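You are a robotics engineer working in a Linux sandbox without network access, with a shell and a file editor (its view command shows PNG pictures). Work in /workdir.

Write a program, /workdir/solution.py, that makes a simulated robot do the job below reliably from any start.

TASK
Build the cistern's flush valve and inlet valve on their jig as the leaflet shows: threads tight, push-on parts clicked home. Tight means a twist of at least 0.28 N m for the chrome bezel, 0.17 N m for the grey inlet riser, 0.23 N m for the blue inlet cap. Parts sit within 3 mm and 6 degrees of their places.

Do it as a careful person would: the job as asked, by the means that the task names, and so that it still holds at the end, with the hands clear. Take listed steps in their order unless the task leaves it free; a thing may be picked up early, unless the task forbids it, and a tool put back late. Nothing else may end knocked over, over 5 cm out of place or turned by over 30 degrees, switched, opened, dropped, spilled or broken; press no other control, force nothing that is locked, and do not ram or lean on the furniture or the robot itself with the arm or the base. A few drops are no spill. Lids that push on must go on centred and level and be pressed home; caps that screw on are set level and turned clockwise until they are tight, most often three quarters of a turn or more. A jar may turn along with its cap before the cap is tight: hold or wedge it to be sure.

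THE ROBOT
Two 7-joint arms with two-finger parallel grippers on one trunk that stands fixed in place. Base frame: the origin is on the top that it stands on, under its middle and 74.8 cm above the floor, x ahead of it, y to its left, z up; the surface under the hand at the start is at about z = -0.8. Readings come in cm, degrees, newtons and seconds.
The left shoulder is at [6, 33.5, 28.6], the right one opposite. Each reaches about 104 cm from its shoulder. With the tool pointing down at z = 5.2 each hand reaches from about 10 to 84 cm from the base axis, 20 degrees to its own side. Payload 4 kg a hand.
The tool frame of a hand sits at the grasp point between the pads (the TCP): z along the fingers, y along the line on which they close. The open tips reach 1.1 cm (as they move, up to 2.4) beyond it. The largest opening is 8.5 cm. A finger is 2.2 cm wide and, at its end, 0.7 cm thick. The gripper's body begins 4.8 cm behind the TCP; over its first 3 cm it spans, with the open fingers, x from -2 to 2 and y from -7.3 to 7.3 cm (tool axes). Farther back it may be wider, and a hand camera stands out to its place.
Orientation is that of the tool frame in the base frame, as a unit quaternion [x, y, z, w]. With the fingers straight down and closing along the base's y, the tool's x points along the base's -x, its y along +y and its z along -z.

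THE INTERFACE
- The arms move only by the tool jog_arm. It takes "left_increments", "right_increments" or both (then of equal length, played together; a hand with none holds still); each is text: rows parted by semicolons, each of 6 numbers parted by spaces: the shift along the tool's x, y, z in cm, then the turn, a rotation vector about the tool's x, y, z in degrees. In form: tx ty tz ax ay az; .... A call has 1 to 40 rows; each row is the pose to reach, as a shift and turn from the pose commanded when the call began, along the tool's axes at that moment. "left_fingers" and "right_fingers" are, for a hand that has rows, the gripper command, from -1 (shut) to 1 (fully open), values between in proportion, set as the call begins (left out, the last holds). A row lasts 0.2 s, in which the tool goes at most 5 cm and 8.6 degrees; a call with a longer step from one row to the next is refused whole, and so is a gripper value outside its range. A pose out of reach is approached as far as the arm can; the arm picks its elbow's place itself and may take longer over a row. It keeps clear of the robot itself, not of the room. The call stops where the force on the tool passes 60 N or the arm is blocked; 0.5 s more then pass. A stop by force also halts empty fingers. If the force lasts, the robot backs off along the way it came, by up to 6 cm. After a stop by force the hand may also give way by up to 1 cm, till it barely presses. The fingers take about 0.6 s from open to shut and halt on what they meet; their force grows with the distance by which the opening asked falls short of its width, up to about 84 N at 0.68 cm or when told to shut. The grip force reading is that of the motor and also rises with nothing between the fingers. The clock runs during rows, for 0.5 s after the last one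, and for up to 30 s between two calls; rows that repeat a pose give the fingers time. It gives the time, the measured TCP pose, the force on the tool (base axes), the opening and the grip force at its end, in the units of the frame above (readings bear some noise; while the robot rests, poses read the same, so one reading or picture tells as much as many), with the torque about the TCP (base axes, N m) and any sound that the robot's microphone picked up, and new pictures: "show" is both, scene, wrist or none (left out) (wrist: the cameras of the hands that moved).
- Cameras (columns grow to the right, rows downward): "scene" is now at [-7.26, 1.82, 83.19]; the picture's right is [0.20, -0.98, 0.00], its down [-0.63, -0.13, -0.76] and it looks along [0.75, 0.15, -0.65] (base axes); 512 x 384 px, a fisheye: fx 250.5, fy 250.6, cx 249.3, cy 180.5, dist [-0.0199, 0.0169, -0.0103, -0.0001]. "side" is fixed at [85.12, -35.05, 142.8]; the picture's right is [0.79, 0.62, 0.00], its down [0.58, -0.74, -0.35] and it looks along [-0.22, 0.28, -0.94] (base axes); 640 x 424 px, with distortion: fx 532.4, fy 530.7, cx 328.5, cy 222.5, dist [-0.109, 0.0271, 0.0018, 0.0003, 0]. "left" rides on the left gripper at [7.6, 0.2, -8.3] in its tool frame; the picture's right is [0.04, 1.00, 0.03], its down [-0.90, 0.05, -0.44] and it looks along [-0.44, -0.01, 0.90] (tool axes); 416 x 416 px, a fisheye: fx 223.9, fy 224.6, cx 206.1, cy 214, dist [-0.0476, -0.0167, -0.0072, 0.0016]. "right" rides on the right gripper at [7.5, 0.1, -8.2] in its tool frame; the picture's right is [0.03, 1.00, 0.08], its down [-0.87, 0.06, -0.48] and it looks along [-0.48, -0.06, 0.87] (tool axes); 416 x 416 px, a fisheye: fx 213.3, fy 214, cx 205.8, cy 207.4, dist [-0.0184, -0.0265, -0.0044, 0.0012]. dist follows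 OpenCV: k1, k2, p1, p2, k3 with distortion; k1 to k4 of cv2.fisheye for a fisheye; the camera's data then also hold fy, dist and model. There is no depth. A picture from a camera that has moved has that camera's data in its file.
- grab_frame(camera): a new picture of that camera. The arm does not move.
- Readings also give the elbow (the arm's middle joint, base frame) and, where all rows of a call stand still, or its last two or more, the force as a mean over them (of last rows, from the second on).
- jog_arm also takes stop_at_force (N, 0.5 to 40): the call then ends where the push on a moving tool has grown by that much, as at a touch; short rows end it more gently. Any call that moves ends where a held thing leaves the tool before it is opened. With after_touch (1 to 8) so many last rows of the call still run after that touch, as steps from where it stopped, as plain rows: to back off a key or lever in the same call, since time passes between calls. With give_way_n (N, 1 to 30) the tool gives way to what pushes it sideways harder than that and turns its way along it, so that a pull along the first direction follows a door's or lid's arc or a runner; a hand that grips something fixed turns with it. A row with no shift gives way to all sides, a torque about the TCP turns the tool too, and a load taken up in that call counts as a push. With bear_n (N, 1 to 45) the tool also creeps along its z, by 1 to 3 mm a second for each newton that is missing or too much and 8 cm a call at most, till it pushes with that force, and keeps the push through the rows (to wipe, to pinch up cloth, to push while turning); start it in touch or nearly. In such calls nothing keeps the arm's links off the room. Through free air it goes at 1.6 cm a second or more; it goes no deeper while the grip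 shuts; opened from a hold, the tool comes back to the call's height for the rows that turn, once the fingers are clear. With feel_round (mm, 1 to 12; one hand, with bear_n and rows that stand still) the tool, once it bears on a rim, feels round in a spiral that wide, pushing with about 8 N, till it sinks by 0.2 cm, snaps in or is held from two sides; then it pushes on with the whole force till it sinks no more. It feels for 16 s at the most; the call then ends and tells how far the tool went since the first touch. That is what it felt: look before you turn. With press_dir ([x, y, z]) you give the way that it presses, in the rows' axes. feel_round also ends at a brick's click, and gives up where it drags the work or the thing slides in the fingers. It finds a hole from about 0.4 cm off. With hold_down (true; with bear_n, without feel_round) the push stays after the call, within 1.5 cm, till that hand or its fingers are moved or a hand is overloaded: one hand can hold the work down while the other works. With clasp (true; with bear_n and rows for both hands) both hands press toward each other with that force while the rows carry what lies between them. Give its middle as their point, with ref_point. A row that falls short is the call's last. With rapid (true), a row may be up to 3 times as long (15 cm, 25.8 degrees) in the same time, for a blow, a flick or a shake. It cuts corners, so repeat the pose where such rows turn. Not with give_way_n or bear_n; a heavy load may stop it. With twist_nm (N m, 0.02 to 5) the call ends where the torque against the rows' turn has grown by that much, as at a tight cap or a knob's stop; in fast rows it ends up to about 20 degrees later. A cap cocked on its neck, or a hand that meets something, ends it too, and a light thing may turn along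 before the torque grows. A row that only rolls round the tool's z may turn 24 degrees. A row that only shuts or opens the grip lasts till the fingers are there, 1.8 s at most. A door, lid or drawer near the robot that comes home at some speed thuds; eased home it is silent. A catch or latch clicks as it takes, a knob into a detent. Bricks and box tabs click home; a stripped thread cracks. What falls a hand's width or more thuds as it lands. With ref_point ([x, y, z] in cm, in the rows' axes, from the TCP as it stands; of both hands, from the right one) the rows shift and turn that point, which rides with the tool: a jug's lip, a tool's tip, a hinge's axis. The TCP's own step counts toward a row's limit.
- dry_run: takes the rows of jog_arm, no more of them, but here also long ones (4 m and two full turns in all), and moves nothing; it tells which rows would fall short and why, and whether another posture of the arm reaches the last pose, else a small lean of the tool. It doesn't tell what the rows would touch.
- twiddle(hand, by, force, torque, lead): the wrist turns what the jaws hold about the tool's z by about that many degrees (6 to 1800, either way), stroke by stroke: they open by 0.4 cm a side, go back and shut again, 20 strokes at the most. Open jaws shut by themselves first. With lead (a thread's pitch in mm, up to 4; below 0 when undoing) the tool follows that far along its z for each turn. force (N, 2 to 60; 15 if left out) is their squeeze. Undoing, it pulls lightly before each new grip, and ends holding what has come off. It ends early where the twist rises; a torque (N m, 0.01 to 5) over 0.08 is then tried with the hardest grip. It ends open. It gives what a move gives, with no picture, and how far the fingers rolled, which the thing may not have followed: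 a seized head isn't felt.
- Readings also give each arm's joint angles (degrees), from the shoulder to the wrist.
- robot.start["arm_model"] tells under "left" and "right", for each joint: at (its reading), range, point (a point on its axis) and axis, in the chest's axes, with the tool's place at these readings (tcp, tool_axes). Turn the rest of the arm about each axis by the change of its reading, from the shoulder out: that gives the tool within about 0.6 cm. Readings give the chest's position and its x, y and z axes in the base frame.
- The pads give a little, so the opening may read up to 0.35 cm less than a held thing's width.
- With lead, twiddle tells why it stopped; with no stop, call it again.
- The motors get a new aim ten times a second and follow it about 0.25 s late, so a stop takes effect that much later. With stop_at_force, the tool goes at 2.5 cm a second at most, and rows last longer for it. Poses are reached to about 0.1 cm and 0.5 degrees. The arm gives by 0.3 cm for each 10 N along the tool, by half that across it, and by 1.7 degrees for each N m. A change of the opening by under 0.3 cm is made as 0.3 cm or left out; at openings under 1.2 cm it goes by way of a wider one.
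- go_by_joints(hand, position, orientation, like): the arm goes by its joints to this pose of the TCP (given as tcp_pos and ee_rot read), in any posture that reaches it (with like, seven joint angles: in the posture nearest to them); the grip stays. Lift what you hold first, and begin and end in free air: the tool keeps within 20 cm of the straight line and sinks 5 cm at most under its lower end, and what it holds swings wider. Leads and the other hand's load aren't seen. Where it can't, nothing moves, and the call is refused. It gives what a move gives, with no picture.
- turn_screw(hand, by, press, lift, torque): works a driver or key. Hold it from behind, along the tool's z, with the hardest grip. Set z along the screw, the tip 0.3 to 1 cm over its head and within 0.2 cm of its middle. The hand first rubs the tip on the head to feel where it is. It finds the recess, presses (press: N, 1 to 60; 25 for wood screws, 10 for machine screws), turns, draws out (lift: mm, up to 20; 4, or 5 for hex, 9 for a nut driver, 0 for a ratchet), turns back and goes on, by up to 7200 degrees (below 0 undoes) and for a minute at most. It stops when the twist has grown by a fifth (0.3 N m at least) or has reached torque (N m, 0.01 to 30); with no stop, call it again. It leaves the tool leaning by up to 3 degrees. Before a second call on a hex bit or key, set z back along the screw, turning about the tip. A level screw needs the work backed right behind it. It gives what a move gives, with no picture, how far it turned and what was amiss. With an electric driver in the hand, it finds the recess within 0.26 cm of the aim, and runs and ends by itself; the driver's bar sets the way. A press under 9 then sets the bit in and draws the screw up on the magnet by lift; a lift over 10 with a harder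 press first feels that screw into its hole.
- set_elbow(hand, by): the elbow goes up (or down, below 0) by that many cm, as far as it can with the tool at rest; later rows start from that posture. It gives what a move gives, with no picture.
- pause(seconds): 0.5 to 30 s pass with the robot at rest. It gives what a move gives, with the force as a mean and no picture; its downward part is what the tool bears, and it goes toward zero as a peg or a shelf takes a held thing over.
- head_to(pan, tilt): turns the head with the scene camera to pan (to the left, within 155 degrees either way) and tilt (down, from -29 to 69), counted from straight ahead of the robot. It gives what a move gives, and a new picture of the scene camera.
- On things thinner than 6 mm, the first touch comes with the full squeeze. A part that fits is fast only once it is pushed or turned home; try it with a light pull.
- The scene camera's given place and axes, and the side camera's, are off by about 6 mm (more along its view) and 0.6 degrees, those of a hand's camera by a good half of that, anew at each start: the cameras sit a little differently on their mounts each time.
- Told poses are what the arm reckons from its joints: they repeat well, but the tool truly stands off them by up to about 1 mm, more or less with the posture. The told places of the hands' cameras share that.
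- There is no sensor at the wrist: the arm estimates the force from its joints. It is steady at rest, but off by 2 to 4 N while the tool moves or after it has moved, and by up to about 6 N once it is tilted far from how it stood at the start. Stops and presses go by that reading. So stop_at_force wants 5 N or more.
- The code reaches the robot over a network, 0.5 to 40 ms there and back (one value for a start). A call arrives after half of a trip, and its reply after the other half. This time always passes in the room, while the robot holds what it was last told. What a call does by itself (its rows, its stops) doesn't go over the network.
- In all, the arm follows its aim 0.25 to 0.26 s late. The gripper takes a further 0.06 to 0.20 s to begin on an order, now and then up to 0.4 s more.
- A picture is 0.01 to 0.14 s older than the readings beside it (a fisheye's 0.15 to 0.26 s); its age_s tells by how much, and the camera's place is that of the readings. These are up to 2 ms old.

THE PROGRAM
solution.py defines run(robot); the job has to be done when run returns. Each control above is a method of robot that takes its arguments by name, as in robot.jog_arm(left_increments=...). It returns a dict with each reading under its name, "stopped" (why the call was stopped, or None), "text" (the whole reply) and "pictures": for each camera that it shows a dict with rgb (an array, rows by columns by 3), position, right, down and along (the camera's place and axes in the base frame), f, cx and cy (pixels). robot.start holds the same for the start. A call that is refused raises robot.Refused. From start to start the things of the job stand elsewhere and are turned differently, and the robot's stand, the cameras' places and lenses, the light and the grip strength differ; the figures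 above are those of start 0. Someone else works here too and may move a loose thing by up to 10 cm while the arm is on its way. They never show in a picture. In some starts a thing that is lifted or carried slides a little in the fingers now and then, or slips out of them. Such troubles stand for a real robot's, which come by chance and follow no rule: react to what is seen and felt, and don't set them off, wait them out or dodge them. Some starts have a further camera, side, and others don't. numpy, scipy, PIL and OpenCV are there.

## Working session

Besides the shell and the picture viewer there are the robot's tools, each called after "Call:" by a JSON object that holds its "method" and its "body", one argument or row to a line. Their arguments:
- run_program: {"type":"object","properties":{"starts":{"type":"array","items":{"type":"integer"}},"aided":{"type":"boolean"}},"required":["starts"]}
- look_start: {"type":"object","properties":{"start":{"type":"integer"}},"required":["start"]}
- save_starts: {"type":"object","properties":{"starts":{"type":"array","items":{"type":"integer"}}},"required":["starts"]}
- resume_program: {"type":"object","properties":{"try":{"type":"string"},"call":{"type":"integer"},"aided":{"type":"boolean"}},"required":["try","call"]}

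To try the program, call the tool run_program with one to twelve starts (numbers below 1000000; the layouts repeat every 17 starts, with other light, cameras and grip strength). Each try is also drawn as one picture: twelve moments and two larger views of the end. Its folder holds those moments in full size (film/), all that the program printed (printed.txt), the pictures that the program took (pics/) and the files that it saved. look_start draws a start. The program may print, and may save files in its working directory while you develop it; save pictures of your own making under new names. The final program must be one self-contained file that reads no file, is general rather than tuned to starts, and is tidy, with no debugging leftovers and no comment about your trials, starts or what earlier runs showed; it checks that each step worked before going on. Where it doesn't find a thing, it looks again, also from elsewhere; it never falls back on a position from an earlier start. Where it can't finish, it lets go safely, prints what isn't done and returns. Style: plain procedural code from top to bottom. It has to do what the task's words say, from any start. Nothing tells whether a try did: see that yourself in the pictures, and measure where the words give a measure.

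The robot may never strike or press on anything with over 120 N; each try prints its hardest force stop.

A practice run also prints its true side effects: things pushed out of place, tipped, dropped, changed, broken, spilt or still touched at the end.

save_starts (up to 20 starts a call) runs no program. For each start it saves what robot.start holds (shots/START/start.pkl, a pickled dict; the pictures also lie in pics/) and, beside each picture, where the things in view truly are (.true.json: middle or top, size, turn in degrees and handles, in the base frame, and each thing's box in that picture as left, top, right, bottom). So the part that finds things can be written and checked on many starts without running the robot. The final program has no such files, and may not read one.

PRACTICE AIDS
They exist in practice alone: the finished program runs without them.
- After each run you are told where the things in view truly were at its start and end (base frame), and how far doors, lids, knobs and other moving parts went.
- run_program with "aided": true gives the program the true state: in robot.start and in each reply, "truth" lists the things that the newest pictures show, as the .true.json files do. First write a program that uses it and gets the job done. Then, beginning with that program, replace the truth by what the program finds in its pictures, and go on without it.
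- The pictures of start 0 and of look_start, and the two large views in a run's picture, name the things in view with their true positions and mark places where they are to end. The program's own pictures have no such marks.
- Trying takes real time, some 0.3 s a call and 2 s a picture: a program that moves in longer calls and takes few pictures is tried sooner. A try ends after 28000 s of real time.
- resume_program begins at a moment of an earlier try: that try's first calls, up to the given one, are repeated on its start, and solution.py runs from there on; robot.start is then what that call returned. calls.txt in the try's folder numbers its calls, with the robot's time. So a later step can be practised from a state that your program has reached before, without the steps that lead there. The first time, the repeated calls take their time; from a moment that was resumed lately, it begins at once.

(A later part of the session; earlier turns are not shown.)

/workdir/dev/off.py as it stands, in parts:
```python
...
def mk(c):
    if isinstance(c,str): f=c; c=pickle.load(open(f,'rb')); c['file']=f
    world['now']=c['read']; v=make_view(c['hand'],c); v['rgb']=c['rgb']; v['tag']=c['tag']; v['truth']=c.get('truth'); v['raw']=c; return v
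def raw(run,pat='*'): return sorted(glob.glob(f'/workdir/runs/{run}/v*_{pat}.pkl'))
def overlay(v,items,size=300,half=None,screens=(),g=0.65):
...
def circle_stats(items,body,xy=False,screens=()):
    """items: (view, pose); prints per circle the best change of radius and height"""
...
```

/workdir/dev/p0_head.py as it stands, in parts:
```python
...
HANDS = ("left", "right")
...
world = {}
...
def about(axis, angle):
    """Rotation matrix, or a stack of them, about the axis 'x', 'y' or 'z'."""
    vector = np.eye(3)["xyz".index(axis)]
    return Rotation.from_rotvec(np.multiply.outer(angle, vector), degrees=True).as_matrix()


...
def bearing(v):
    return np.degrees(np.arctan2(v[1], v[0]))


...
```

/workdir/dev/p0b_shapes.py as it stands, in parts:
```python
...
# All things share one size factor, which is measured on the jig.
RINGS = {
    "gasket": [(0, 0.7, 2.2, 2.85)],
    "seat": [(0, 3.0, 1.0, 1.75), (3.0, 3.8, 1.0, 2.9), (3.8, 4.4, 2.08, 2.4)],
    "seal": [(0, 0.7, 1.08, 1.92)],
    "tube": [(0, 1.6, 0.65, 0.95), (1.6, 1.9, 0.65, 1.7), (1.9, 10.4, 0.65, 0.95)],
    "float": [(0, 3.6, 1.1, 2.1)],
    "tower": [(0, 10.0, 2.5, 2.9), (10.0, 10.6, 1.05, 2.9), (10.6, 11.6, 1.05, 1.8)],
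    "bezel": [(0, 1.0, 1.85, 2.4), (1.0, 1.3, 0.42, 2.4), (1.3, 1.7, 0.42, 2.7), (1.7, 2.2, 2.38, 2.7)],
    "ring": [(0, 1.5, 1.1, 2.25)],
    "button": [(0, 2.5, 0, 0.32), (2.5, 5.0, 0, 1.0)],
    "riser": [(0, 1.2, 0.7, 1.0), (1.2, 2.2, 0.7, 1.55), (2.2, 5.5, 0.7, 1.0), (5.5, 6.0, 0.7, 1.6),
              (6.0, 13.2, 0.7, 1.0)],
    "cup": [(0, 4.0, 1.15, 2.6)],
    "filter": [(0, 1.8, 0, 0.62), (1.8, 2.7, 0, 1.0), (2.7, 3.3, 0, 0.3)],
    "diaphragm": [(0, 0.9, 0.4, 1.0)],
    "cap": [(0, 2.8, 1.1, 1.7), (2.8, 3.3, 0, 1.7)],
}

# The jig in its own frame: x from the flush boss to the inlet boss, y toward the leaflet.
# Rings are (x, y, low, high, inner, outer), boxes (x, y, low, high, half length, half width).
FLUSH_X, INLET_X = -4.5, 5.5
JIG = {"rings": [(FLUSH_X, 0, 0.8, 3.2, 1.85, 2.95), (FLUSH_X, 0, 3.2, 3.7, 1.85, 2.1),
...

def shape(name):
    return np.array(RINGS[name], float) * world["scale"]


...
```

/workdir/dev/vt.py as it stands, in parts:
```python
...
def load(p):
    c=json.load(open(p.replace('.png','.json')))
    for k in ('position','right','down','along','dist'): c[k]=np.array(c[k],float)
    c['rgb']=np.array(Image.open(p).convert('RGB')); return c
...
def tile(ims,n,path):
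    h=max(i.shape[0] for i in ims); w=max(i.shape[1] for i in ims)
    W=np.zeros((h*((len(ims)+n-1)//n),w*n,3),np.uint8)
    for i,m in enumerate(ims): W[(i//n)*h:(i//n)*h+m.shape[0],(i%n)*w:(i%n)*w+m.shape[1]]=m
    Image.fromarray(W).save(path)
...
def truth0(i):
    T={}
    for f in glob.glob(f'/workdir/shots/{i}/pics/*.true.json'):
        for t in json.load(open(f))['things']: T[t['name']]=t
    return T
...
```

```bash
cd /workdir && cat dev/cal_t.py dev/off.py dev/e4.py
```

```text
import sys; sys.path.insert(0,'/workdir/dev')
from vt import *
from scipy.spatial.transform import Rotation as Rot
import time
def corrected(c,m):
    A=np.c_[c['right'],c['down'],c['along']]
    d=dict(c); d['position']=c['position']+A@m[:3]
    B=A@Rot.from_rotvec(m[3:6],degrees=True).as_matrix()
    d['right'],d['down'],d['along']=B.T
    return d
def wood_mask(c):
    L=np.log(cv2.GaussianBlur(c['rgb'].astype(np.float32),(0,0),0.8)+6)
    ch=np.stack([L[...,0]-L[...,1],L[...,1]-L[...,2]],-1); g=L.mean(-1)
    yy,xx=np.mgrid[:416,:416]; ok=np.hypot(xx-c['cx'],yy-c['cy'])<1.05*c['f']
    s=ok&(g>4.4)&(ch.sum(-1)>0.2)
    m=np.median(ch[s],0); gm=np.median(g[s])
    w=ok&(np.linalg.norm(ch-m,axis=-1)<0.17)&(abs(g-gm)<0.4)
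    return cv2.erode(w.astype(np.uint8),np.ones((7,7),np.uint8)).astype(np.float32)
def calibrate(V,x=None,verbose=True):
    x=np.r_[np.zeros(6),-0.3] if x is None else x.copy()
    G=[np.log(c['rgb'].astype(np.float32).mean(-1)+6) for c in V]; M=[wood_mask(c) for c in V]
    mid=np.mean([c['position']-c['along']*c['position'][2]/c['along'][2] for c in V],0)
    for cell,its in ((0.8,6),(0.4,6),(0.2,5),(0.1,4)):
        ext=min(30,cell*200)
        a=np.arange(-ext,ext,cell); X,Y=np.meshgrid(a+mid[0],a+mid[1])
        for it in range(its):
            P=np.stack([X,Y,np.full_like(X,x[6])],-1)
            F,W,J=[],[],[]
            for c,g,m in zip(V,G,M):
                d=corrected(c,x); uv=project(d,P).astype(np.float32)
                D=P-d['position']; dist=np.linalg.norm(D,axis=-1)
                px=cell*c['f']/np.median(dist)
                f=cv2.remap(cv2.GaussianBlur(g*m,(0,0),0.4*px+0.01)/(cv2.GaussianBlur(m,(0,0),0.4*px+0.01)+1e-6) if px>1.5 else g,uv[...,0],uv[...,1],cv2.INTER_LINEAR)
                w=(cv2.remap(m,uv[...,0],uv[...,1],cv2.INTER_LINEAR)>0.99).astype(np.float32)
                bl=lambda s:cv2.GaussianBlur(f*w,(0,0),s)/(cv2.GaussianBlur(w,(0,0),s)+1e-6)
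                b=bl(1.0)-bl(3.0)
                w=cv2.erode(w,np.ones((3,3),np.uint8))*(dist*dist/-D[...,2]/c['f']<3*cell)
                F.append(b); W.append(w); J.append((D,np.c_[d['right'],d['down'],d['along']]))
            F=np.array(F); W=np.array(W)
            mean=(F*W).sum(0)/(W.sum(0)+1e-6); W=W*(W.sum(0)>=2)
            s=1.5*np.median(abs(F-mean)[W>0]); W=W/(1+((F-mean)/(2.5*s))**2)
            mean=(F*W).sum(0)/(W.sum(0)+1e-6)
            gy,gx=np.gradient(mean,cell)
            Js=[]
            for D,A in J:
                q=np.stack([gx,gy,-(gx*D[...,0]+gy*D[...,1])/D[...,2]],-1)
                Js.append(np.concatenate([-q@A,-np.radians(np.cross(D,q)@A),q[...,2:]],-1).astype(np.float32))
            Js=np.array(Js); Js-=(Js*W[...,None]).sum(0)/(W.sum(0)[...,None]+1e-6)
            k=W>0; A=Js[k].astype(float); r=(F-mean)[k]; w=W[k]
            H=(A*w[:,None]).T@A/s**2/12; pr=np.diag(1/np.array([.3,.3,.4,.35,.35,.35,1])**2)
            dx=-np.linalg.solve(H+pr,(A*w[:,None]).T@r/s**2/12+pr@(x-np.r_[np.zeros(6),-0.4]))
            x+=1.3*dx
        if verbose: print(cell,np.round(x,3),'s',round(s,4),'sig',round(1.5*np.median(abs(F)[W>0]),4),np.round(np.sqrt(np.diag(np.linalg.inv(H+pr))),3),np.round(abs(dx).max(),3))
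    return x
if __name__=='__main__':
    V=views('005','cal')+views('005','jig'); out={}
    for h in ('right','left'):
        U=[c for c in V if c['hand']==h]; t=time.time()
        out[h]=calibrate(U); print(time.time()-t)
        print('half',np.round(calibrate(U[::2],verbose=False),3),np.round(calibrate(U[1::2],verbose=False),3))
    pickle.dump(out,open('/workdir/dev/cal005.pkl','wb'))
# offline helpers
import sys,types,time,os; sys.path.insert(0,'/workdir/dev')
import vt, pickle, glob, json
from vt import tile, gam, truth0
for _f in sorted(glob.glob('/workdir/dev/p[0-9]*.py')): exec(compile(open(_f).read(),_f,'exec'))
np.set_printoptions(precision=2,suppress=True,linewidth=170)
FULL={'gasket':'black base gasket','seat':'grey valve seat','seal':'red flush seal','tube':'white overflow tube','float':'blue float','tower':'white valve tower','bezel':'chrome bezel','ring':'teal ring button','button':'green centre button','riser':'grey inlet riser','cup':'black float cup','filter':'yellow inlet filter','diaphragm':'orange diaphragm','cap':'blue inlet cap'}
SC=np.array([1.005,0.966,1.03,1.026,1.03,1.012,1.035,0.986,0.987,0.984,0.965,1.035,0.973,0.979,1.017,1.021,0.992])/1.0355
def reset():
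    world.clear()
    world['robot']=types.SimpleNamespace(start=pickle.load(open('/workdir/shots/1/start.pkl','rb')))
    world['arms']={h:measure_arm(h) for h in HANDS}
    world.update(now=world['robot'].start,held={},parts={},fixtures=[],bench=-0.4,scale=0.966,mounts={h:np.zeros(6) for h in HANDS})
reset()
def mk(c):
    if isinstance(c,str): f=c; c=pickle.load(open(f,'rb')); c['file']=f
    world['now']=c['read']; v=make_view(c['hand'],c); v['rgb']=c['rgb']; v['tag']=c['tag']; v['truth']=c.get('truth'); v['raw']=c; return v
def raw(run,pat='*'): return sorted(glob.glob(f'/workdir/runs/{run}/v*_{pat}.pkl'))
def overlay(v,items,size=300,half=None,screens=(),g=0.65):
    px=[seen_edges(v,b,p,screens,2.0)[1] for b,p in items]; P=np.vstack(px)
    if not len(P): P=project(v,items[0][1][0][None]); P=np.clip(P,0,416)
    c=(P.max(0)+P.min(0))/2; half=half or (P.max(0)-P.min(0)).max()/2*1.15+6
    k=size/2/half; M=np.array([[k,0,size/2-k*c[0]],[0,k,size/2-k*c[1]]])
    m=gam(cv2.warpAffine(v['rgb'],M,(size,size),flags=cv2.INTER_CUBIC),g).copy()
    for q,col in zip(px,[(255,0,255),(0,255,0),(0,255,255),(255,255,0)]*9):
        for u in q@M[:,:2].T+M[:,2]: cv2.circle(m,(int(round(u[0])),int(round(u[1]))),0 if size<250 else 1,col,-1)
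    return m
def label(m,s):
    cv2.putText(m,s,(2,12),0,0.42,(0,0,0),3); cv2.putText(m,s,(2,12),0,0.42,(255,255,0),1); return m
def circle_stats(items,body,xy=False,screens=()):
    """items: (view, pose); prints per circle the best change of radius and height"""
    circles=sorted({(x,y,z,r) for x,y,lo,hi,i,o in body['rings'] for z in (lo,hi) for r in (i,o) if r>0})
    rows={c:[] for c in circles}; sides={(x,y,lo,hi,o):[] for x,y,lo,hi,i,o in body['rings']}
    for v,pose in items:
        P,px,nr=seen_edges(v,body,pose,screens,2.0)
        if not len(P): continue
        miss,tr=nearest_edges(v,px,nr,2.5)
        pull=np.stack([((project(v,P+0.01*e)-px)*nr).sum(1)/0.01 for e in np.eye(3)],1)@pose[1]*pose[2]
        L=to_body(pose,P)
        for c in circles:
            d=L[:,:2]-c[:2]; k=(abs(np.hypot(*d.T)-c[3])<1e-4)&(abs(L[:,2]-c[2])<1e-4)
            rows[c].append(np.c_[(pull[k,:2]*unit(d[k])).sum(1),pull[k,2],pull[k,:2],miss[k],tr[k]])
        for c in sides:
            d=L[:,:2]-c[:2]; k=(abs(np.hypot(*d.T)-c[4])<1e-4)&(L[:,2]>c[2]+1e-3)&(L[:,2]<c[3]-1e-3)
            sides[c].append(miss[k]/(pull[k,:2]*unit(d[k])).sum(1))
    for c in circles:
        A=np.vstack(rows[c]); n=4 if xy else 2
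        if len(A)<15: continue
        x=np.zeros(n)
        for w in (1.5,1,.7,.7,.7):
            W=A[:,5]/(1+((A[:,4]-A[:,:n]@x)/w)**2)**2; x=np.linalg.solve((A[:,:n].T*W)@A[:,:n]+np.eye(n)*30,(A[:,:n].T*W)@A[:,4])
        print('  z%.2f r%.2f:'%(c[2],c[3]),np.round(x,2),'t%.1f'%W.mean(),end=';')
    print('  sides',[(c[4],round(float(np.median(np.concatenate(s))),2)) for c,s in sides.items() if len(np.concatenate(s))])
N=[0]
def grab(h, tag=''):
    r = world['robot'].grab_frame(camera=h)
    c = dict(r['pictures'][h]); c['hand'] = h; c['tag'] = tag; c['truth'] = r.get('truth')
    c['read'] = {k: v for k, v in world['now'].items() if k not in ('pictures', 'text', 'truth')}
    pickle.dump(c, open('v%03d_%s.pkl' % (N[0], tag), 'wb')); N[0] += 1
import pickle
def run(robot):
    world.update(robot=robot, now=robot.start, held={}, parts={}, bench=-0.4, fixtures=[block([60,0,0],np.eye(3),[42,70,29.5])])
    world['arms']={h:measure_arm(h) for h in HANDS}
    for h in HANDS:
        p,R=pose_of(h); glide(h,np.r_[p[:2],40])
    for h in HANDS: park(h)
    for h,s in (('left',1),('right',-1)):
        for x,y,f,l in ((34,34,75,20),(54,22,0,35),(52,4,-70,30),(26,12,-150,20)):
            t=world['now']['clock']; p=np.array([x,y*s,34.]); R=tool_axes(f*s,l)
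            travel(h,p,R)
            wait(); grab(h,'survey')
```

```bash
cd /workdir && cat > /tmp/a.py <<'E'
exec(open('/workdir/dev/off.py').read())
V=[mk(f) for f in raw('007_start2','survey')]
from PIL import Image
Image.fromarray(np.vstack([np.hstack([v['rgb'] for v in V[:4]]),np.hstack([v['rgb'] for v in V[4:]])])).save('/tmp/s2.png')
print(V[0]['truth'][:2])
print(truth0(2))
E
python3 /tmp/a.py; cat dev/vt.py; ls runs/005_start1 | head -130 | tr '\n' ' '
```

```text
[{'name': 'black base gasket', 'centre': [56.8, 12.3, -0.2], 'corners': [[54.1, 11.5, 0.2], [57.8, 9.7, -0.5], [59.3, 13.5, 0.2], [55.4, 14.6, -0.5]], 'top_z': 0.2}, {'name': 'red flush seal', 'centre': [72.2, 18.2, -0.2], 'corners': [[70.3, 18.0, -0.5], [72.6, 16.3, -0.5], [74.0, 18.3, -0.5], [71.7, 20.0, -0.5]], 'top_z': 0.2}]
{'black base gasket': {'name': 'black base gasket', 'centre': [56.8, 12.3, -0.2], 'corners': [[54.1, 11.5, 0.2], [57.8, 9.7, -0.5], [59.3, 13.5, 0.2], [55.4, 14.6, -0.5]], 'top_z': 0.2, 'box': [169, 191, 194, 216]}, 'red flush seal': {'name': 'red flush seal', 'centre': [72.2, 18.2, -0.2], 'corners': [[70.3, 18.0, -0.5], [72.6, 16.3, -0.5], [74.0, 18.3, -0.5], [71.7, 20.0, -0.5]], 'top_z': 0.2, 'box': [201, 249, 218, 263]}, 'white overflow tube': {'name': 'white overflow tube', 'centre': [40.6, -8.2, 4.6], 'size': [3.4, 3.4, 10.3], 'yaw': -113.0, 'tilt': 0, 'foot_top_z': [-0.6, 9.7], 'box': [55, 134, 89, 158]}, 'blue float': {'name': 'blue float', 'centre': [76.2, -16.0, 1.2], 'size': [4.2, 4.2, 3.6], 'yaw': 132.0, 'tilt': 0, 'foot_top_z': [-0.6, 3.0], 'box': [82, 259, 96, 276]}, 'green centre button': {'name': 'green centre button', 'centre': [45.6, 0.4, 2.7], 'size': [2.0, 2.0, 5.0], 'yaw': -165.0, 'tilt': 0, 'foot_top_z': [0.2, 5.2], 'box': [108, 158, 122, 170]}, 'black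 float cup': {'name': 'black float cup', 'centre': [57.4, -11.6, 1.4], 'size': [5.2, 5.2, 4.0], 'yaw': -170.0, 'tilt': 0, 'foot_top_z': [-0.6, 3.4], 'box': [72, 200, 97, 226]}, 'yellow inlet filter': {'name': 'yellow inlet filter', 'centre': [35.8, 3.3, 1.0], 'size': [2.0, 2.0, 3.3], 'yaw': -97.0, 'tilt': 0, 'foot_top_z': [-0.6, 2.7], 'box': [120, 106, 133, 118]}, 'orange diaphragm': {'name': 'orange diaphragm', 'centre': [30.3, -3.1, -0.1], 'size': [2.0, 2.0, 0.9], 'yaw': 90.0, 'tilt': 0, 'foot_top_z': [-0.6, 0.3], 'box': [92, 84, 104, 96]}, 'grey valve seat': {'name': 'grey valve seat', 'centre': [45.8, 13.9, 1.6], 'size': [5.8, 5.8, 4.4], 'yaw': 9.0, 'tilt': 0, 'foot_top_z': [-0.6, 3.8], 'box': [169, 143, 200, 174]}, 'white valve tower': {'name': 'white valve tower', 'centre': [73.0, 27.0, 2.3], 'size': [5.8, 5.8, 11.5], 'yaw': 148.0, 'tilt': 90, 'foot_top_z': [-0.6, 5.2], 'box': [222, 241, 265, 286]}, 'chrome bezel': {'name': 'chrome bezel', 'centre': [85.0, -3.2, 0.5], 'size': [5.4, 5.4, 2.2], 'yaw': -59.0, 'tilt': 0, 'foot_top_z': [-0.6, 1.6], 'box': [129, 281, 148, 299]}, 'teal ring button': {'name': 'teal ring button', 'centre': [34.4, 22.4, 0.2], 'size': [4.5, 4.5, 1.5], 'yaw': -13.0, 'tilt': 0, 'foot_top_z': [-0.6, 0.9], 'box': [213, 85, 238, 110]}, 'grey inlet riser': {'name': 'grey inlet riser', 'centre': [27.4, -13.5, 7.9], 'size': [3.2, 3.2, 13.1], 'yaw': -176.0, 'tilt': 0, 'foot_top_z': [1.4, 14.5], 'box': [6, 69, 61, 112]}, 'blue inlet cap': {'name': 'blue inlet cap', 'centre': [18.1, 20.4, 1.0], 'size': [3.4, 3.4, 3.3], 'yaw': -69.0, 'tilt': 0, 'foot_top_z': [-0.6, 2.7], 'box': [202, 9, 222, 29]}, 'leaflet': {'name': 'leaflet', 'centre': [42.8, -30.9, 12.7], 'size': [42.1, 19.3, 26.6], 'yaw': -176.0, 'tilt': 0, 'foot_top_z': [-0.6, 26.0], 'box': [-34, 40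, 92, 321]}}
import numpy as np, cv2, json, glob
from PIL import Image
def load(p):
    c=json.load(open(p.replace('.png','.json')))
    for k in ('position','right','down','along','dist'): c[k]=np.array(c[k],float)
    c['rgb']=np.array(Image.open(p).convert('RGB')); return c
def project(c,P):
    d=np.asarray(P,float)-c['position']
    x,y,z=d@c['right'],d@c['down'],d@c['along']
    k=c['dist']
    if c['model']=='fisheye':
        r=np.hypot(x,y)+1e-9; t=np.arctan2(r,z); t2=t*t
        td=t*(1+t2*(k[0]+t2*(k[1]+t2*(k[2]+t2*k[3]))))
        td=np.where(t>1.25,10,td)
        u,v=x*td/r,y*td/r
    else:
        a,b=x/z,y/z; r2=a*a+b*b; g=1+r2*(k[0]+r2*(k[1]+r2*k[4]))
        u=a*g+2*k[2]*a*b+k[3]*(r2+2*a*a); v=b*g+k[2]*(r2+2*b*b)+2*k[3]*a*b
    return np.stack([c['f']*u+c['cx'],c['fy']*v+c['cy']],-1)
def plane(c,o,ex,ey,w,h,s):
    U,V=np.meshgrid((np.arange(int(w*s))-w*s/2)/s,(np.arange(int(h*s))-h*s/2)/s)
    P=np.asarray(o)+U[...,None]*np.asarray(ex)+V[...,None]*np.asarray(ey)
    uv=project(c,P).astype(np.float32)
    return cv2.remap(c['rgb'],uv[...,0],uv[...,1],cv2.INTER_CUBIC)
def tile(ims,n,path):
    h=max(i.shape[0] for i in ims); w=max(i.shape[1] for i in ims)
    W=np.zeros((h*((len(ims)+n-1)//n),w*n,3),np.uint8)
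    for i,m in enumerate(ims): W[(i//n)*h:(i//n)*h+m.shape[0],(i%n)*w:(i%n)*w+m.shape[1]]=m
    Image.fromarray(W).save(path)
import pickle
def views(run,pat='*'):
    return [dict(pickle.load(open(f,'rb')),file=f) for f in sorted(glob.glob(f'/workdir/runs/{run}*/v*_{pat}.pkl'))]
def truth0(i):
    T={}
    for f in glob.glob(f'/workdir/shots/{i}/pics/*.true.json'):
        for t in json.load(open(f))['things']: T[t['name']]=t
    return T
def gam(m,g=0.7): return (255*(m/255.)**g).astype(np.uint8)
calls.txt film film.png pics printed.txt solution.py v000_cal.pkl v001_cal.pkl v002_cal.pkl v003_cal.pkl v004_cal.pkl v005_cal.pkl v006_cal.pkl v007_cal.pkl v008_jig.pkl v009_jig.pkl v010_jig.pkl v011_cal.pkl v012_cal.pkl v013_cal.pkl v014_cal.pkl v015_cal.pkl v016_cal.pkl v017_cal.pkl v018_cal.pkl v019_jig.pkl v020_jig.pkl v021_jig.pkl v022_blackgasket_above.pkl v023_blackgasket_at.pkl v024_blackgasket_held.pkl v025_blackgasket_side.pkl v026_blackgasket_side.pkl v027_blackgasket_side.pkl v028_redseal_above.pkl v029_redseal_at.pkl v030_redseal_held.pkl v031_redseal_side.pkl v032_redseal_side.pkl v033_redseal_side.pkl v034_whitetube_above.pkl v035_whitetube_at.pkl v036_whitetube_held.pkl v037_whitetube_side.pkl v038_whitetube_side.pkl v039_whitetube_side.pkl v040_bluefloat_above.pkl v041_bluefloat_at.pkl v042_bluefloat_held.pkl v043_bluefloat_side.pkl v044_bluefloat_side.pkl v045_bluefloat_side.pkl v046_greenbutton_above.pkl v047_greenbutton_at.pkl v048_greenbutton_held.pkl v049_greenbutton_side.pkl v050_greenbutton_side.pkl v051_greenbutton_side.pkl v052_blackcup_above.pkl v053_blackcup_at.pkl v054_blackcup_held.pkl v055_blackcup_side.pkl v056_blackcup_side.pkl v057_blackcup_side.pkl v058_yellowfilter_above.pkl v059_yellowfilter_at.pkl v060_yellowfilter_held.pkl v061_yellowfilter_side.pkl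 v062_yellowfilter_side.pkl v063_yellowfilter_side.pkl v064_orangediaphragm_above.pkl v065_orangediaphragm_at.pkl v066_orangediaphragm_held.pkl v067_orangediaphragm_side.pkl v068_orangediaphragm_side.pkl v069_orangediaphragm_side.pkl v070_greyseat_above.pkl v071_greyseat_at.pkl v072_greyseat_held.pkl v073_greyseat_side.pkl v074_greyseat_side.pkl v075_greyseat_side.pkl v076_whitetower_above.pkl v077_whitetower_at.pkl v078_whitetower_held.pkl v079_whitetower_side.pkl v080_whitetower_side.pkl v081_whitetower_side.pkl v082_whitetower_side.pkl v083_whitetower_side.pkl v084_chromebezel_above.pkl v085_chromebezel_at.pkl v086_chromebezel_held.pkl v087_chromebezel_side.pkl v088_chromebezel_side.pkl v089_chromebezel_side.pkl v090_tealbutton_above.pkl v091_tealbutton_at.pkl v092_tealbutton_held.pkl v093_tealbutton_side.pkl v094_tealbutton_side.pkl v095_tealbutton_side.pkl v096_greyriser_above.pkl v097_greyriser_at.pkl v098_greyriser_held.pkl v099_greyriser_side.pkl v100_greyriser_side.pkl v101_greyriser_side.pkl v102_bluecap_above.pkl v103_bluecap_at.pkl v104_bluecap_held.pkl v105_bluecap_side.pkl v106_bluecap_side.pkl v107_bluecap_side.pkl 
```

View /tmp/s2.png

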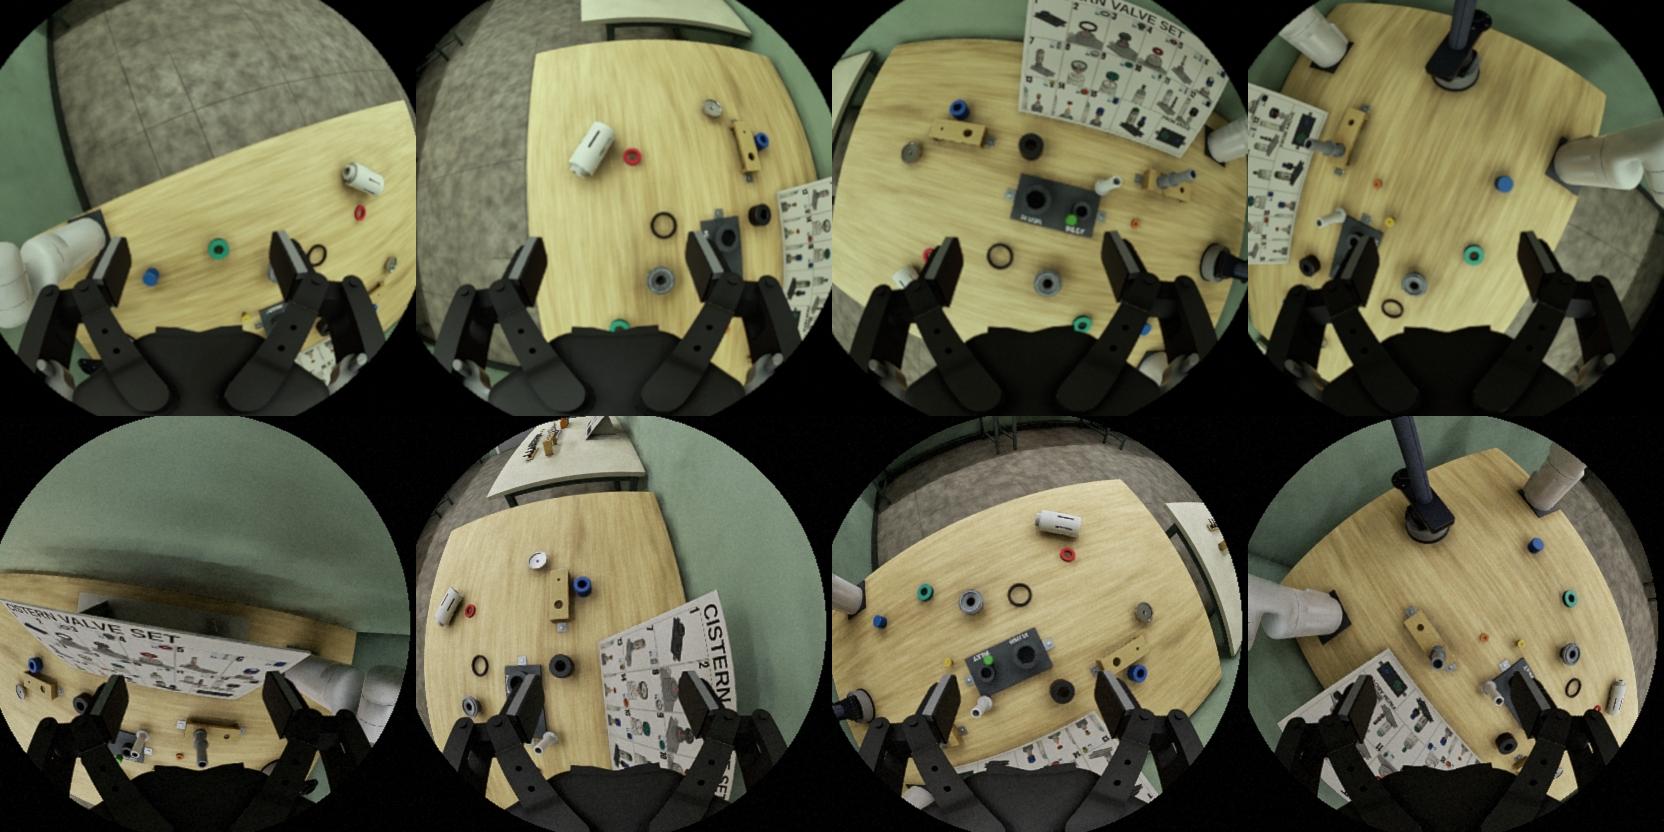

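```bash
cd /workdir && python3 - <<'E'
import re
s=open('dev/p0b_shapes.py').read()
a=s.index('RINGS = {'); b=s.index('# The jig in its own')
s=s[:a]+'''RINGS = {
    "gasket": [(0, 0.7, 2.2, 2.87)],
    "seat": [(0, 3.0, 1.0, 1.75), (3.0, 3.8, 1.0, 2.9), (3.8, 4.4, 2.08, 2.4)],
    "seal": [(0, 0.7, 1.05, 1.97)],
    "tube": [(0, 1.6, 0.65, 0.95), (1.6, 1.9, 0.65, 1.7), (1.9, 10.4, 0.65, 0.95)],
    "float": [(0, 3.6, 1.1, 2.1)],
    "tower": [(0, 10.0, 2.5, 2.9), (10.0, 10.6, 1.05, 2.9), (10.6, 11.6, 1.05, 1.8)],
    "bezel": [(0, 1.0, 1.85, 2.33), (1.0, 1.3, 0.42, 2.33), (1.3, 1.6, 0.42, 2.7), (1.6, 2.2, 2.38, 2.7)],
    "ring": [(0, 1.5, 1.07, 2.25)],
    "button": [(0, 2.5, 0, 0.32), (2.5, 5.0, 0, 1.0)],
    "riser": [(0, 1.2, 0.7, 1.0), (1.2, 2.2, 0.7, 1.52), (2.2, 5.6, 0.7, 1.0), (5.6, 6.1, 0.7, 1.52),
              (6.1, 13.2, 0.7, 1.0)],
    "cup": [(0, 4.0, 1.2, 2.6)],
    "filter": [(0, 1.8, 0, 0.62), (1.8, 2.7, 0, 1.0), (2.7, 3.3, 0, 0.26)],
    "diaphragm": [(0, 0.9, 0.4, 1.0)],
    "cap": [(0, 2.8, 1.1, 1.7), (2.8, 3.3, 0, 1.7)],
}

'''+s[b:]
open('dev/p0b_shapes.py','w').write(s)
E
cat > /tmp/a.py <<'E'
exec(open('/workdir/dev/off.py').read())
cal=pickle.load(open('/workdir/dev/cal005.pkl','rb')); print(cal)
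world['mounts']={h:cal[h][:6] for h in HANDS}; world['scale']=0.933
V=[mk(f) for f in raw('005_start1','jig')+raw('005_start1','cal')]
pose=(np.array([30.52,-5.89,-0.81]),about('z',-86.7),0.933)
FX,IX=-4.5,5.0
J={"rings": [(FX, 0, 0.8, 3.3, 1.85, 2.98), (FX, 0, 3.3, 3.8, 1.85, 2.1),(IX, 0, 0.8, 3.3, 1.05, 1.8)],"boxes": [(0, 0, 0, 0.8, 9.0, 4.9)]}
pose=fit(V,J,pose,[.5,.5,.01,0,0,3,0.001],reaches=(6,4,3,2,1.5,1.5)); print(pose[0],bearing(pose[1][:,0]),pose[2])
circle_stats([(v,pose) for v in V],J,xy=True)
ims=[overlay(v,[(J,pose)],size=520,g=0.5) for v in V[:6]]
tile(ims,3,'/tmp/j.png')
E
python3 /tmp/a.py
```

```text
{'right': array([ 0.07, -0.45, -0.11, -0.04,  0.  ,  0.3 , -0.82]), 'left': array([ 0.09, -0.13, -0.12, -0.13,  0.18, -0.38, -0.82])}
[30.53 -5.9  -0.83] -86.71152473256028 0.9329586402204414
  z0.80 r1.85: [ 0.05 -0.12  0.01  0.02] t0.1;  z0.80 r2.98: [-0.01 -0.    0.01  0.03] t0.2;  z3.30 r2.10: [0.01 0.02 0.   0.01] t0.1;  z3.30 r2.98: [-0.    0.05  0.02  0.01] t0.3;  z3.80 r1.85: [-0.   -0.03 -0.   -0.01] t0.5;  z3.80 r2.10: [-0.13 -0.11  0.06  0.1 ] t0.2;  z0.80 r1.05: [ 0.02 -0.09 -0.03  0.05] t0.1;  z0.80 r1.80: [0.07 0.04 0.01 0.01] t0.3;  z3.30 r1.05: [ 0.09  0.02 -0.01 -0.03] t0.4;  z3.30 r1.80: [ 0.08  0.08 -0.01  0.01] t0.3;  sides [(2.98, -0.03), (2.1, -0.23), (1.8, 0.03)]
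```

View /tmp/j.png

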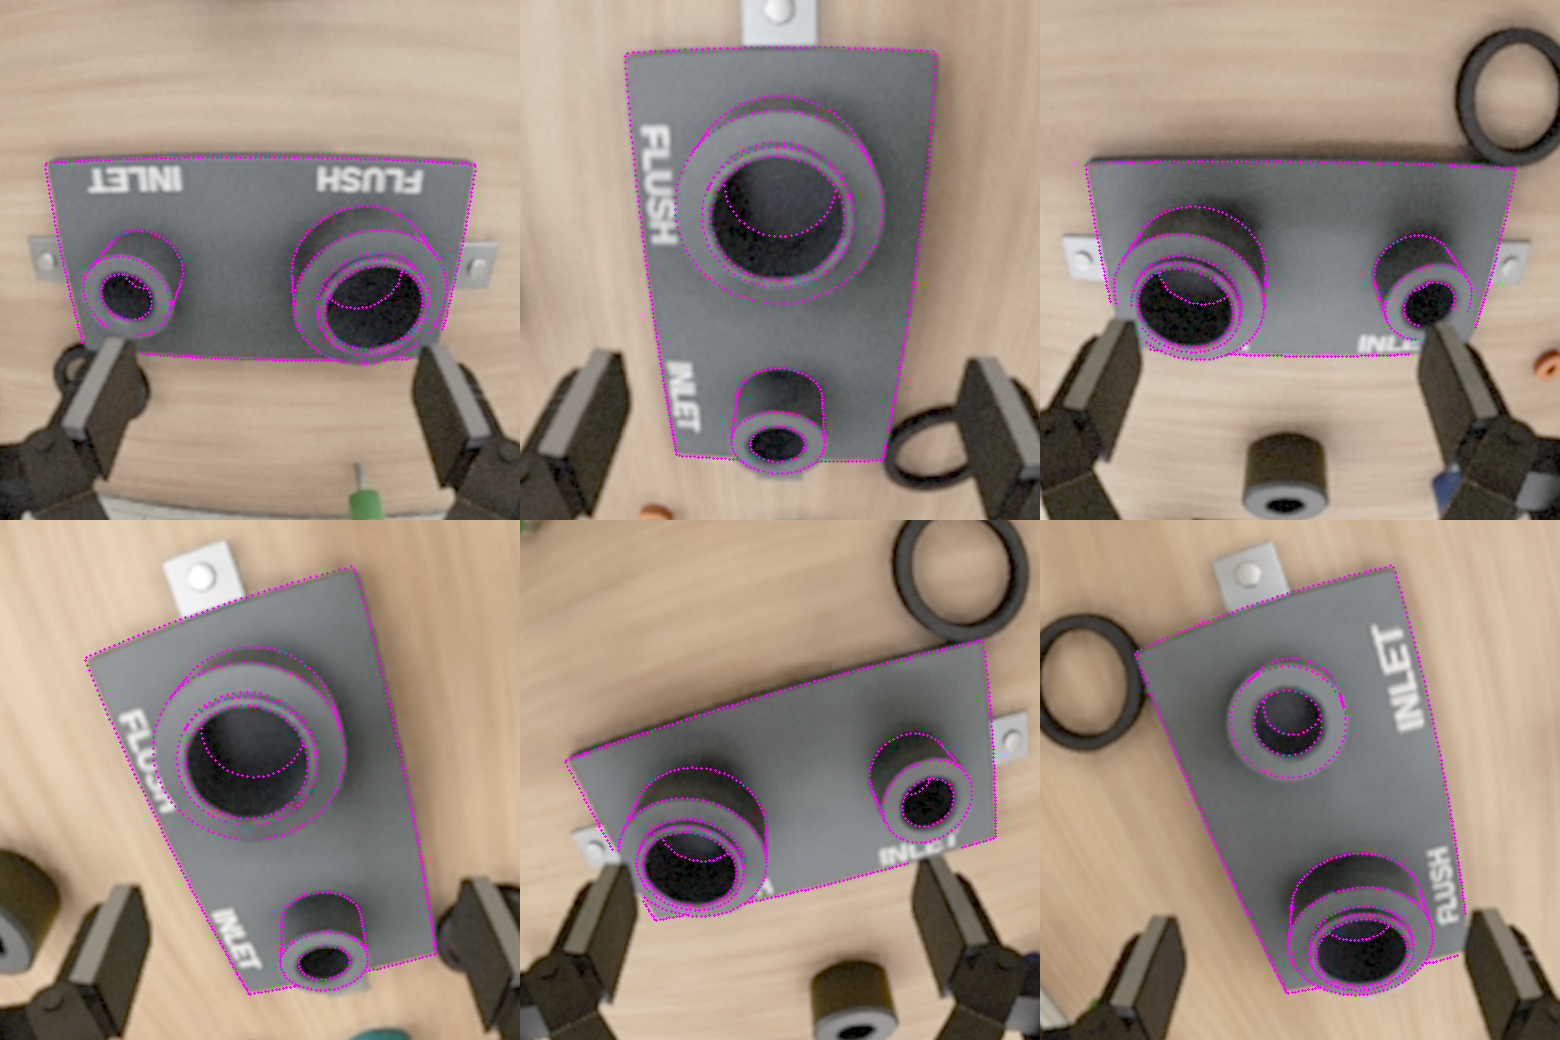

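```bash
cd /workdir && python3 - <<'E'
s=open('dev/p0b_shapes.py').read()
a=s.index('FLUSH_X, INLET_X'); b=s.index('def shape(')
s=s[:a]+'''FLUSH_X, INLET_X = -4.5, 5.0
JIG = {"rings": [(FLUSH_X, 0, 0.8, 3.33, 1.85, 2.98), (FLUSH_X, 0, 3.33, 3.77, 1.85, 2.07),
                 (INLET_X, 0, 0.8, 3.33, 1.13, 1.87)],
       "boxes": [(0, 0, 0, 0.8, 9.0, 4.9)]}


'''+s[b:]
open('dev/p0b_shapes.py','w').write(s)
E
cat > /tmp/a.py <<'E'
exec(open('/workdir/dev/off.py').read())
for k,t in truth0(1).items(): print(k,t['centre'],t.get('size'),t.get('yaw'),t.get('tilt'),t.get('foot_top_z'))
E
python3 /tmp/a.py; cat dev/e3.py | head -80; grep -n -i "sound\|thud\|click" runs/005_start1/printed.txt | head -5 | cut -c1-600
```

```text
black base gasket [38.3, -13.7, -0.4] None None None None
red flush seal [16.2, 26.5, -0.4] None None None None
white overflow tube [21.9, 10.9, 4.1] [3.2, 3.2, 9.7] -35.0 0 [-0.8, 8.9]
blue float [30.4, 25.8, 0.9] [3.9, 3.9, 3.4] -93.0 0 [-0.8, 2.6]
green centre button [43.8, 1.0, 1.5] [1.9, 1.9, 4.7] 151.0 0 [-0.8, 3.9]
black float cup [17.2, -6.6, 1.1] [4.9, 4.9, 3.7] 90.0 0 [-0.8, 2.9]
yellow inlet filter [26.2, -32.0, 0.7] [1.9, 1.9, 3.1] 76.0 0 [-0.8, 2.3]
orange diaphragm [25.0, -20.6, -0.4] [1.9, 1.9, 0.8] 47.0 0 [-0.8, 0.0]
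grey valve seat [45.3, 28.1, 1.3] [5.4, 5.4, 4.1] -49.0 0 [-0.8, 3.3]
white valve tower [28.5, 41.2, 1.9] [5.4, 5.4, 10.8] -47.0 90 [-0.8, 4.6]
chrome bezel [45.4, 39.2, 0.2] [5.0, 5.0, 2.1] 86.0 0 [-0.8, 1.3]
teal ring button [32.1, -22.1, -0.1] [4.2, 4.2, 1.4] 90.0 0 [-0.8, 0.6]
grey inlet riser [42.4, -27.4, 7.2] [3.0, 3.0, 12.3] -86.0 0 [1.1, 13.4]
blue inlet cap [13.8, -18.6, 0.7] [3.2, 3.2, 3.1] 144.0 0 [-0.8, 2.3]
leaflet [60.0, -12.4, 12.9] [43.5, 20.0, 27.5] -90.0 0 [-0.8, 26.7]
def rest():
    return note(S['robot'].pause(seconds=0.5))
def run(robot):
    S['robot'] = robot; note(robot.start)
    T = {t['name']: t for t in robot.start['truth']}
    for h, sg in (('right', -1), ('left', 1)):
        move(h, [35, 35*sg, 33], tool(-sg*90))
    for h, sg in (('right', -1), ('left', 1)):
        c = np.array([31, -5., -0.8]); a = azim(h, c)
        for f, l, s, d in ((0, 0, 0, 25), (-135, 0, 0, 16), (-90, 25, 0, 16), (-45, 0, 20, 16), (0, -15, 0, 16), (45, 0, 0, 12), (90, 25, 0, 12), (135, 0, -20, 16)):
            R = tool(a+f, l, s)
            move(h, c-d*R[:, 2], R); p0, R0 = pose(h)
            rest(); p1, R1 = pose(h)
            if f in (-135, 90):
                rest(); p2, R2 = pose(h)
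                print('settle', np.round(p1-p0, 2), np.round(p2-p1, 2), np.round(Rot.from_matrix(R0.T@R1).as_rotvec(degrees=True), 2), np.round(Rot.from_matrix(R1.T@R2).as_rotvec(degrees=True), 2))
            grab(h, 'cal')
        for f in (135, 45, -45):
            move(h, c+[0, 0, 11], tool(a+f)); move(h, c+[0, 0, 7]); rest(); grab(h, 'jig'); move(h, c+[0, 0, 11])
        move(h, c+[0, 0, 25])
        move(h, [30, 30*sg, 33], tool(-sg*90))
    P = {'black base gasket': (5.2, 0.1, 0.25), 'red flush seal': (3.7, 0.1, 0.25), 'white overflow tube': (1.9, 8.3, .3), 'blue float': (3.9, 2.2, .3), 'green centre button': (1.9, 3.5, .3),
         'black float cup': (4.9, 2.5, .3), 'yellow inlet filter': (1.9, 1.9, .3), 'orange diaphragm': (1.9, 0.1, .3), 'grey valve seat': (5.4, 2.9, .3), 'white valve tower': (5.4, 1.5, .4),
         'chrome bezel': (5.0, 1.1, .3), 'teal ring button': (4.2, 0.4, .3), 'grey inlet riser': (1.9, 12.7, .3), 'blue inlet cap': (3.2, 1.9, .3)}
    for name, (w, zt, sq) in P.items():
        c = np.array(T[name]['centre']); tag = name.split()[0]+name.split()[-1]
        h, o, sg = ('left', 'right', 1) if c[1] > 0 else ('right', 'left', -1)
        f = -sg*90
        if 'tower' in name: f = -47
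        if 'gasket' in name: f = -135
        if 'green' in name: f = 170
        if 'seat' in name or 'bezel' in name: f = 0
        if 'seal' in name: f = 0
        if 'cup' in name or 'cap' in name: f = 0
        z = -0.8+zt+tip(w)+0.05
        move(h, [c[0], c[1], 27], tool(f), width=w+1.5)
        move(h, [c[0], c[1], z+5]); rest(); grab(h, tag+'_above')
        move(h, [c[0], c[1], z], step=1.5); rest(); grab(h, tag+'_at')
        r = grip(h, w-sq)
        print(name, 'width', r[h+'_width'], 'asked', w-sq, r[h+'_gripper_force'])
        move(h, [c[0], c[1], z+12], step=2); rest(); grab(h, tag+'_held')
        move(h, [c[0], c[1], 30])
        move(h, [30, 4*sg, 33], tool(0))
        cp, cR = cam_in_tool(o)
        mid = np.array([30, 4*sg, 33-z+c[2]])
        big = 'tower' in name or 'riser' in name or 'tube' in name
        for lean, el in ((90, 22), (90, 0), (110, -25)) if 'tower' not in name else ((90, 0),):
            R = tool(sg*90, lean)
            d = 17 if big else 15.5
            eye = mid+d*np.array([0, -sg*np.cos(np.radians(el)), np.sin(np.radians(el))])
            move(o, eye-R@cp, R); rest(); grab(o, tag+'_side')
        if 'tower' in name:
            move(o, eye-R@cp+[0, -2, 0], R)
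            for ff in (-45, -90, 45, 90):
                move(h, [30, 4*sg, 33], tool(ff)); rest(); grab(o, tag+'_side')
        move(o, [30, -sg*20, 33], tool(sg*90, 45))
        move(h, [c[0], c[1], 30], tool(f))
        move(h, [c[0], c[1], z+8]); move(h, [c[0], c[1], z+0.03], step=1)
        grip(h, w+1.5)
        move(h, [c[0], c[1], 27])
        move(h, [30, 25*sg, 33], tool(-sg*90))
```

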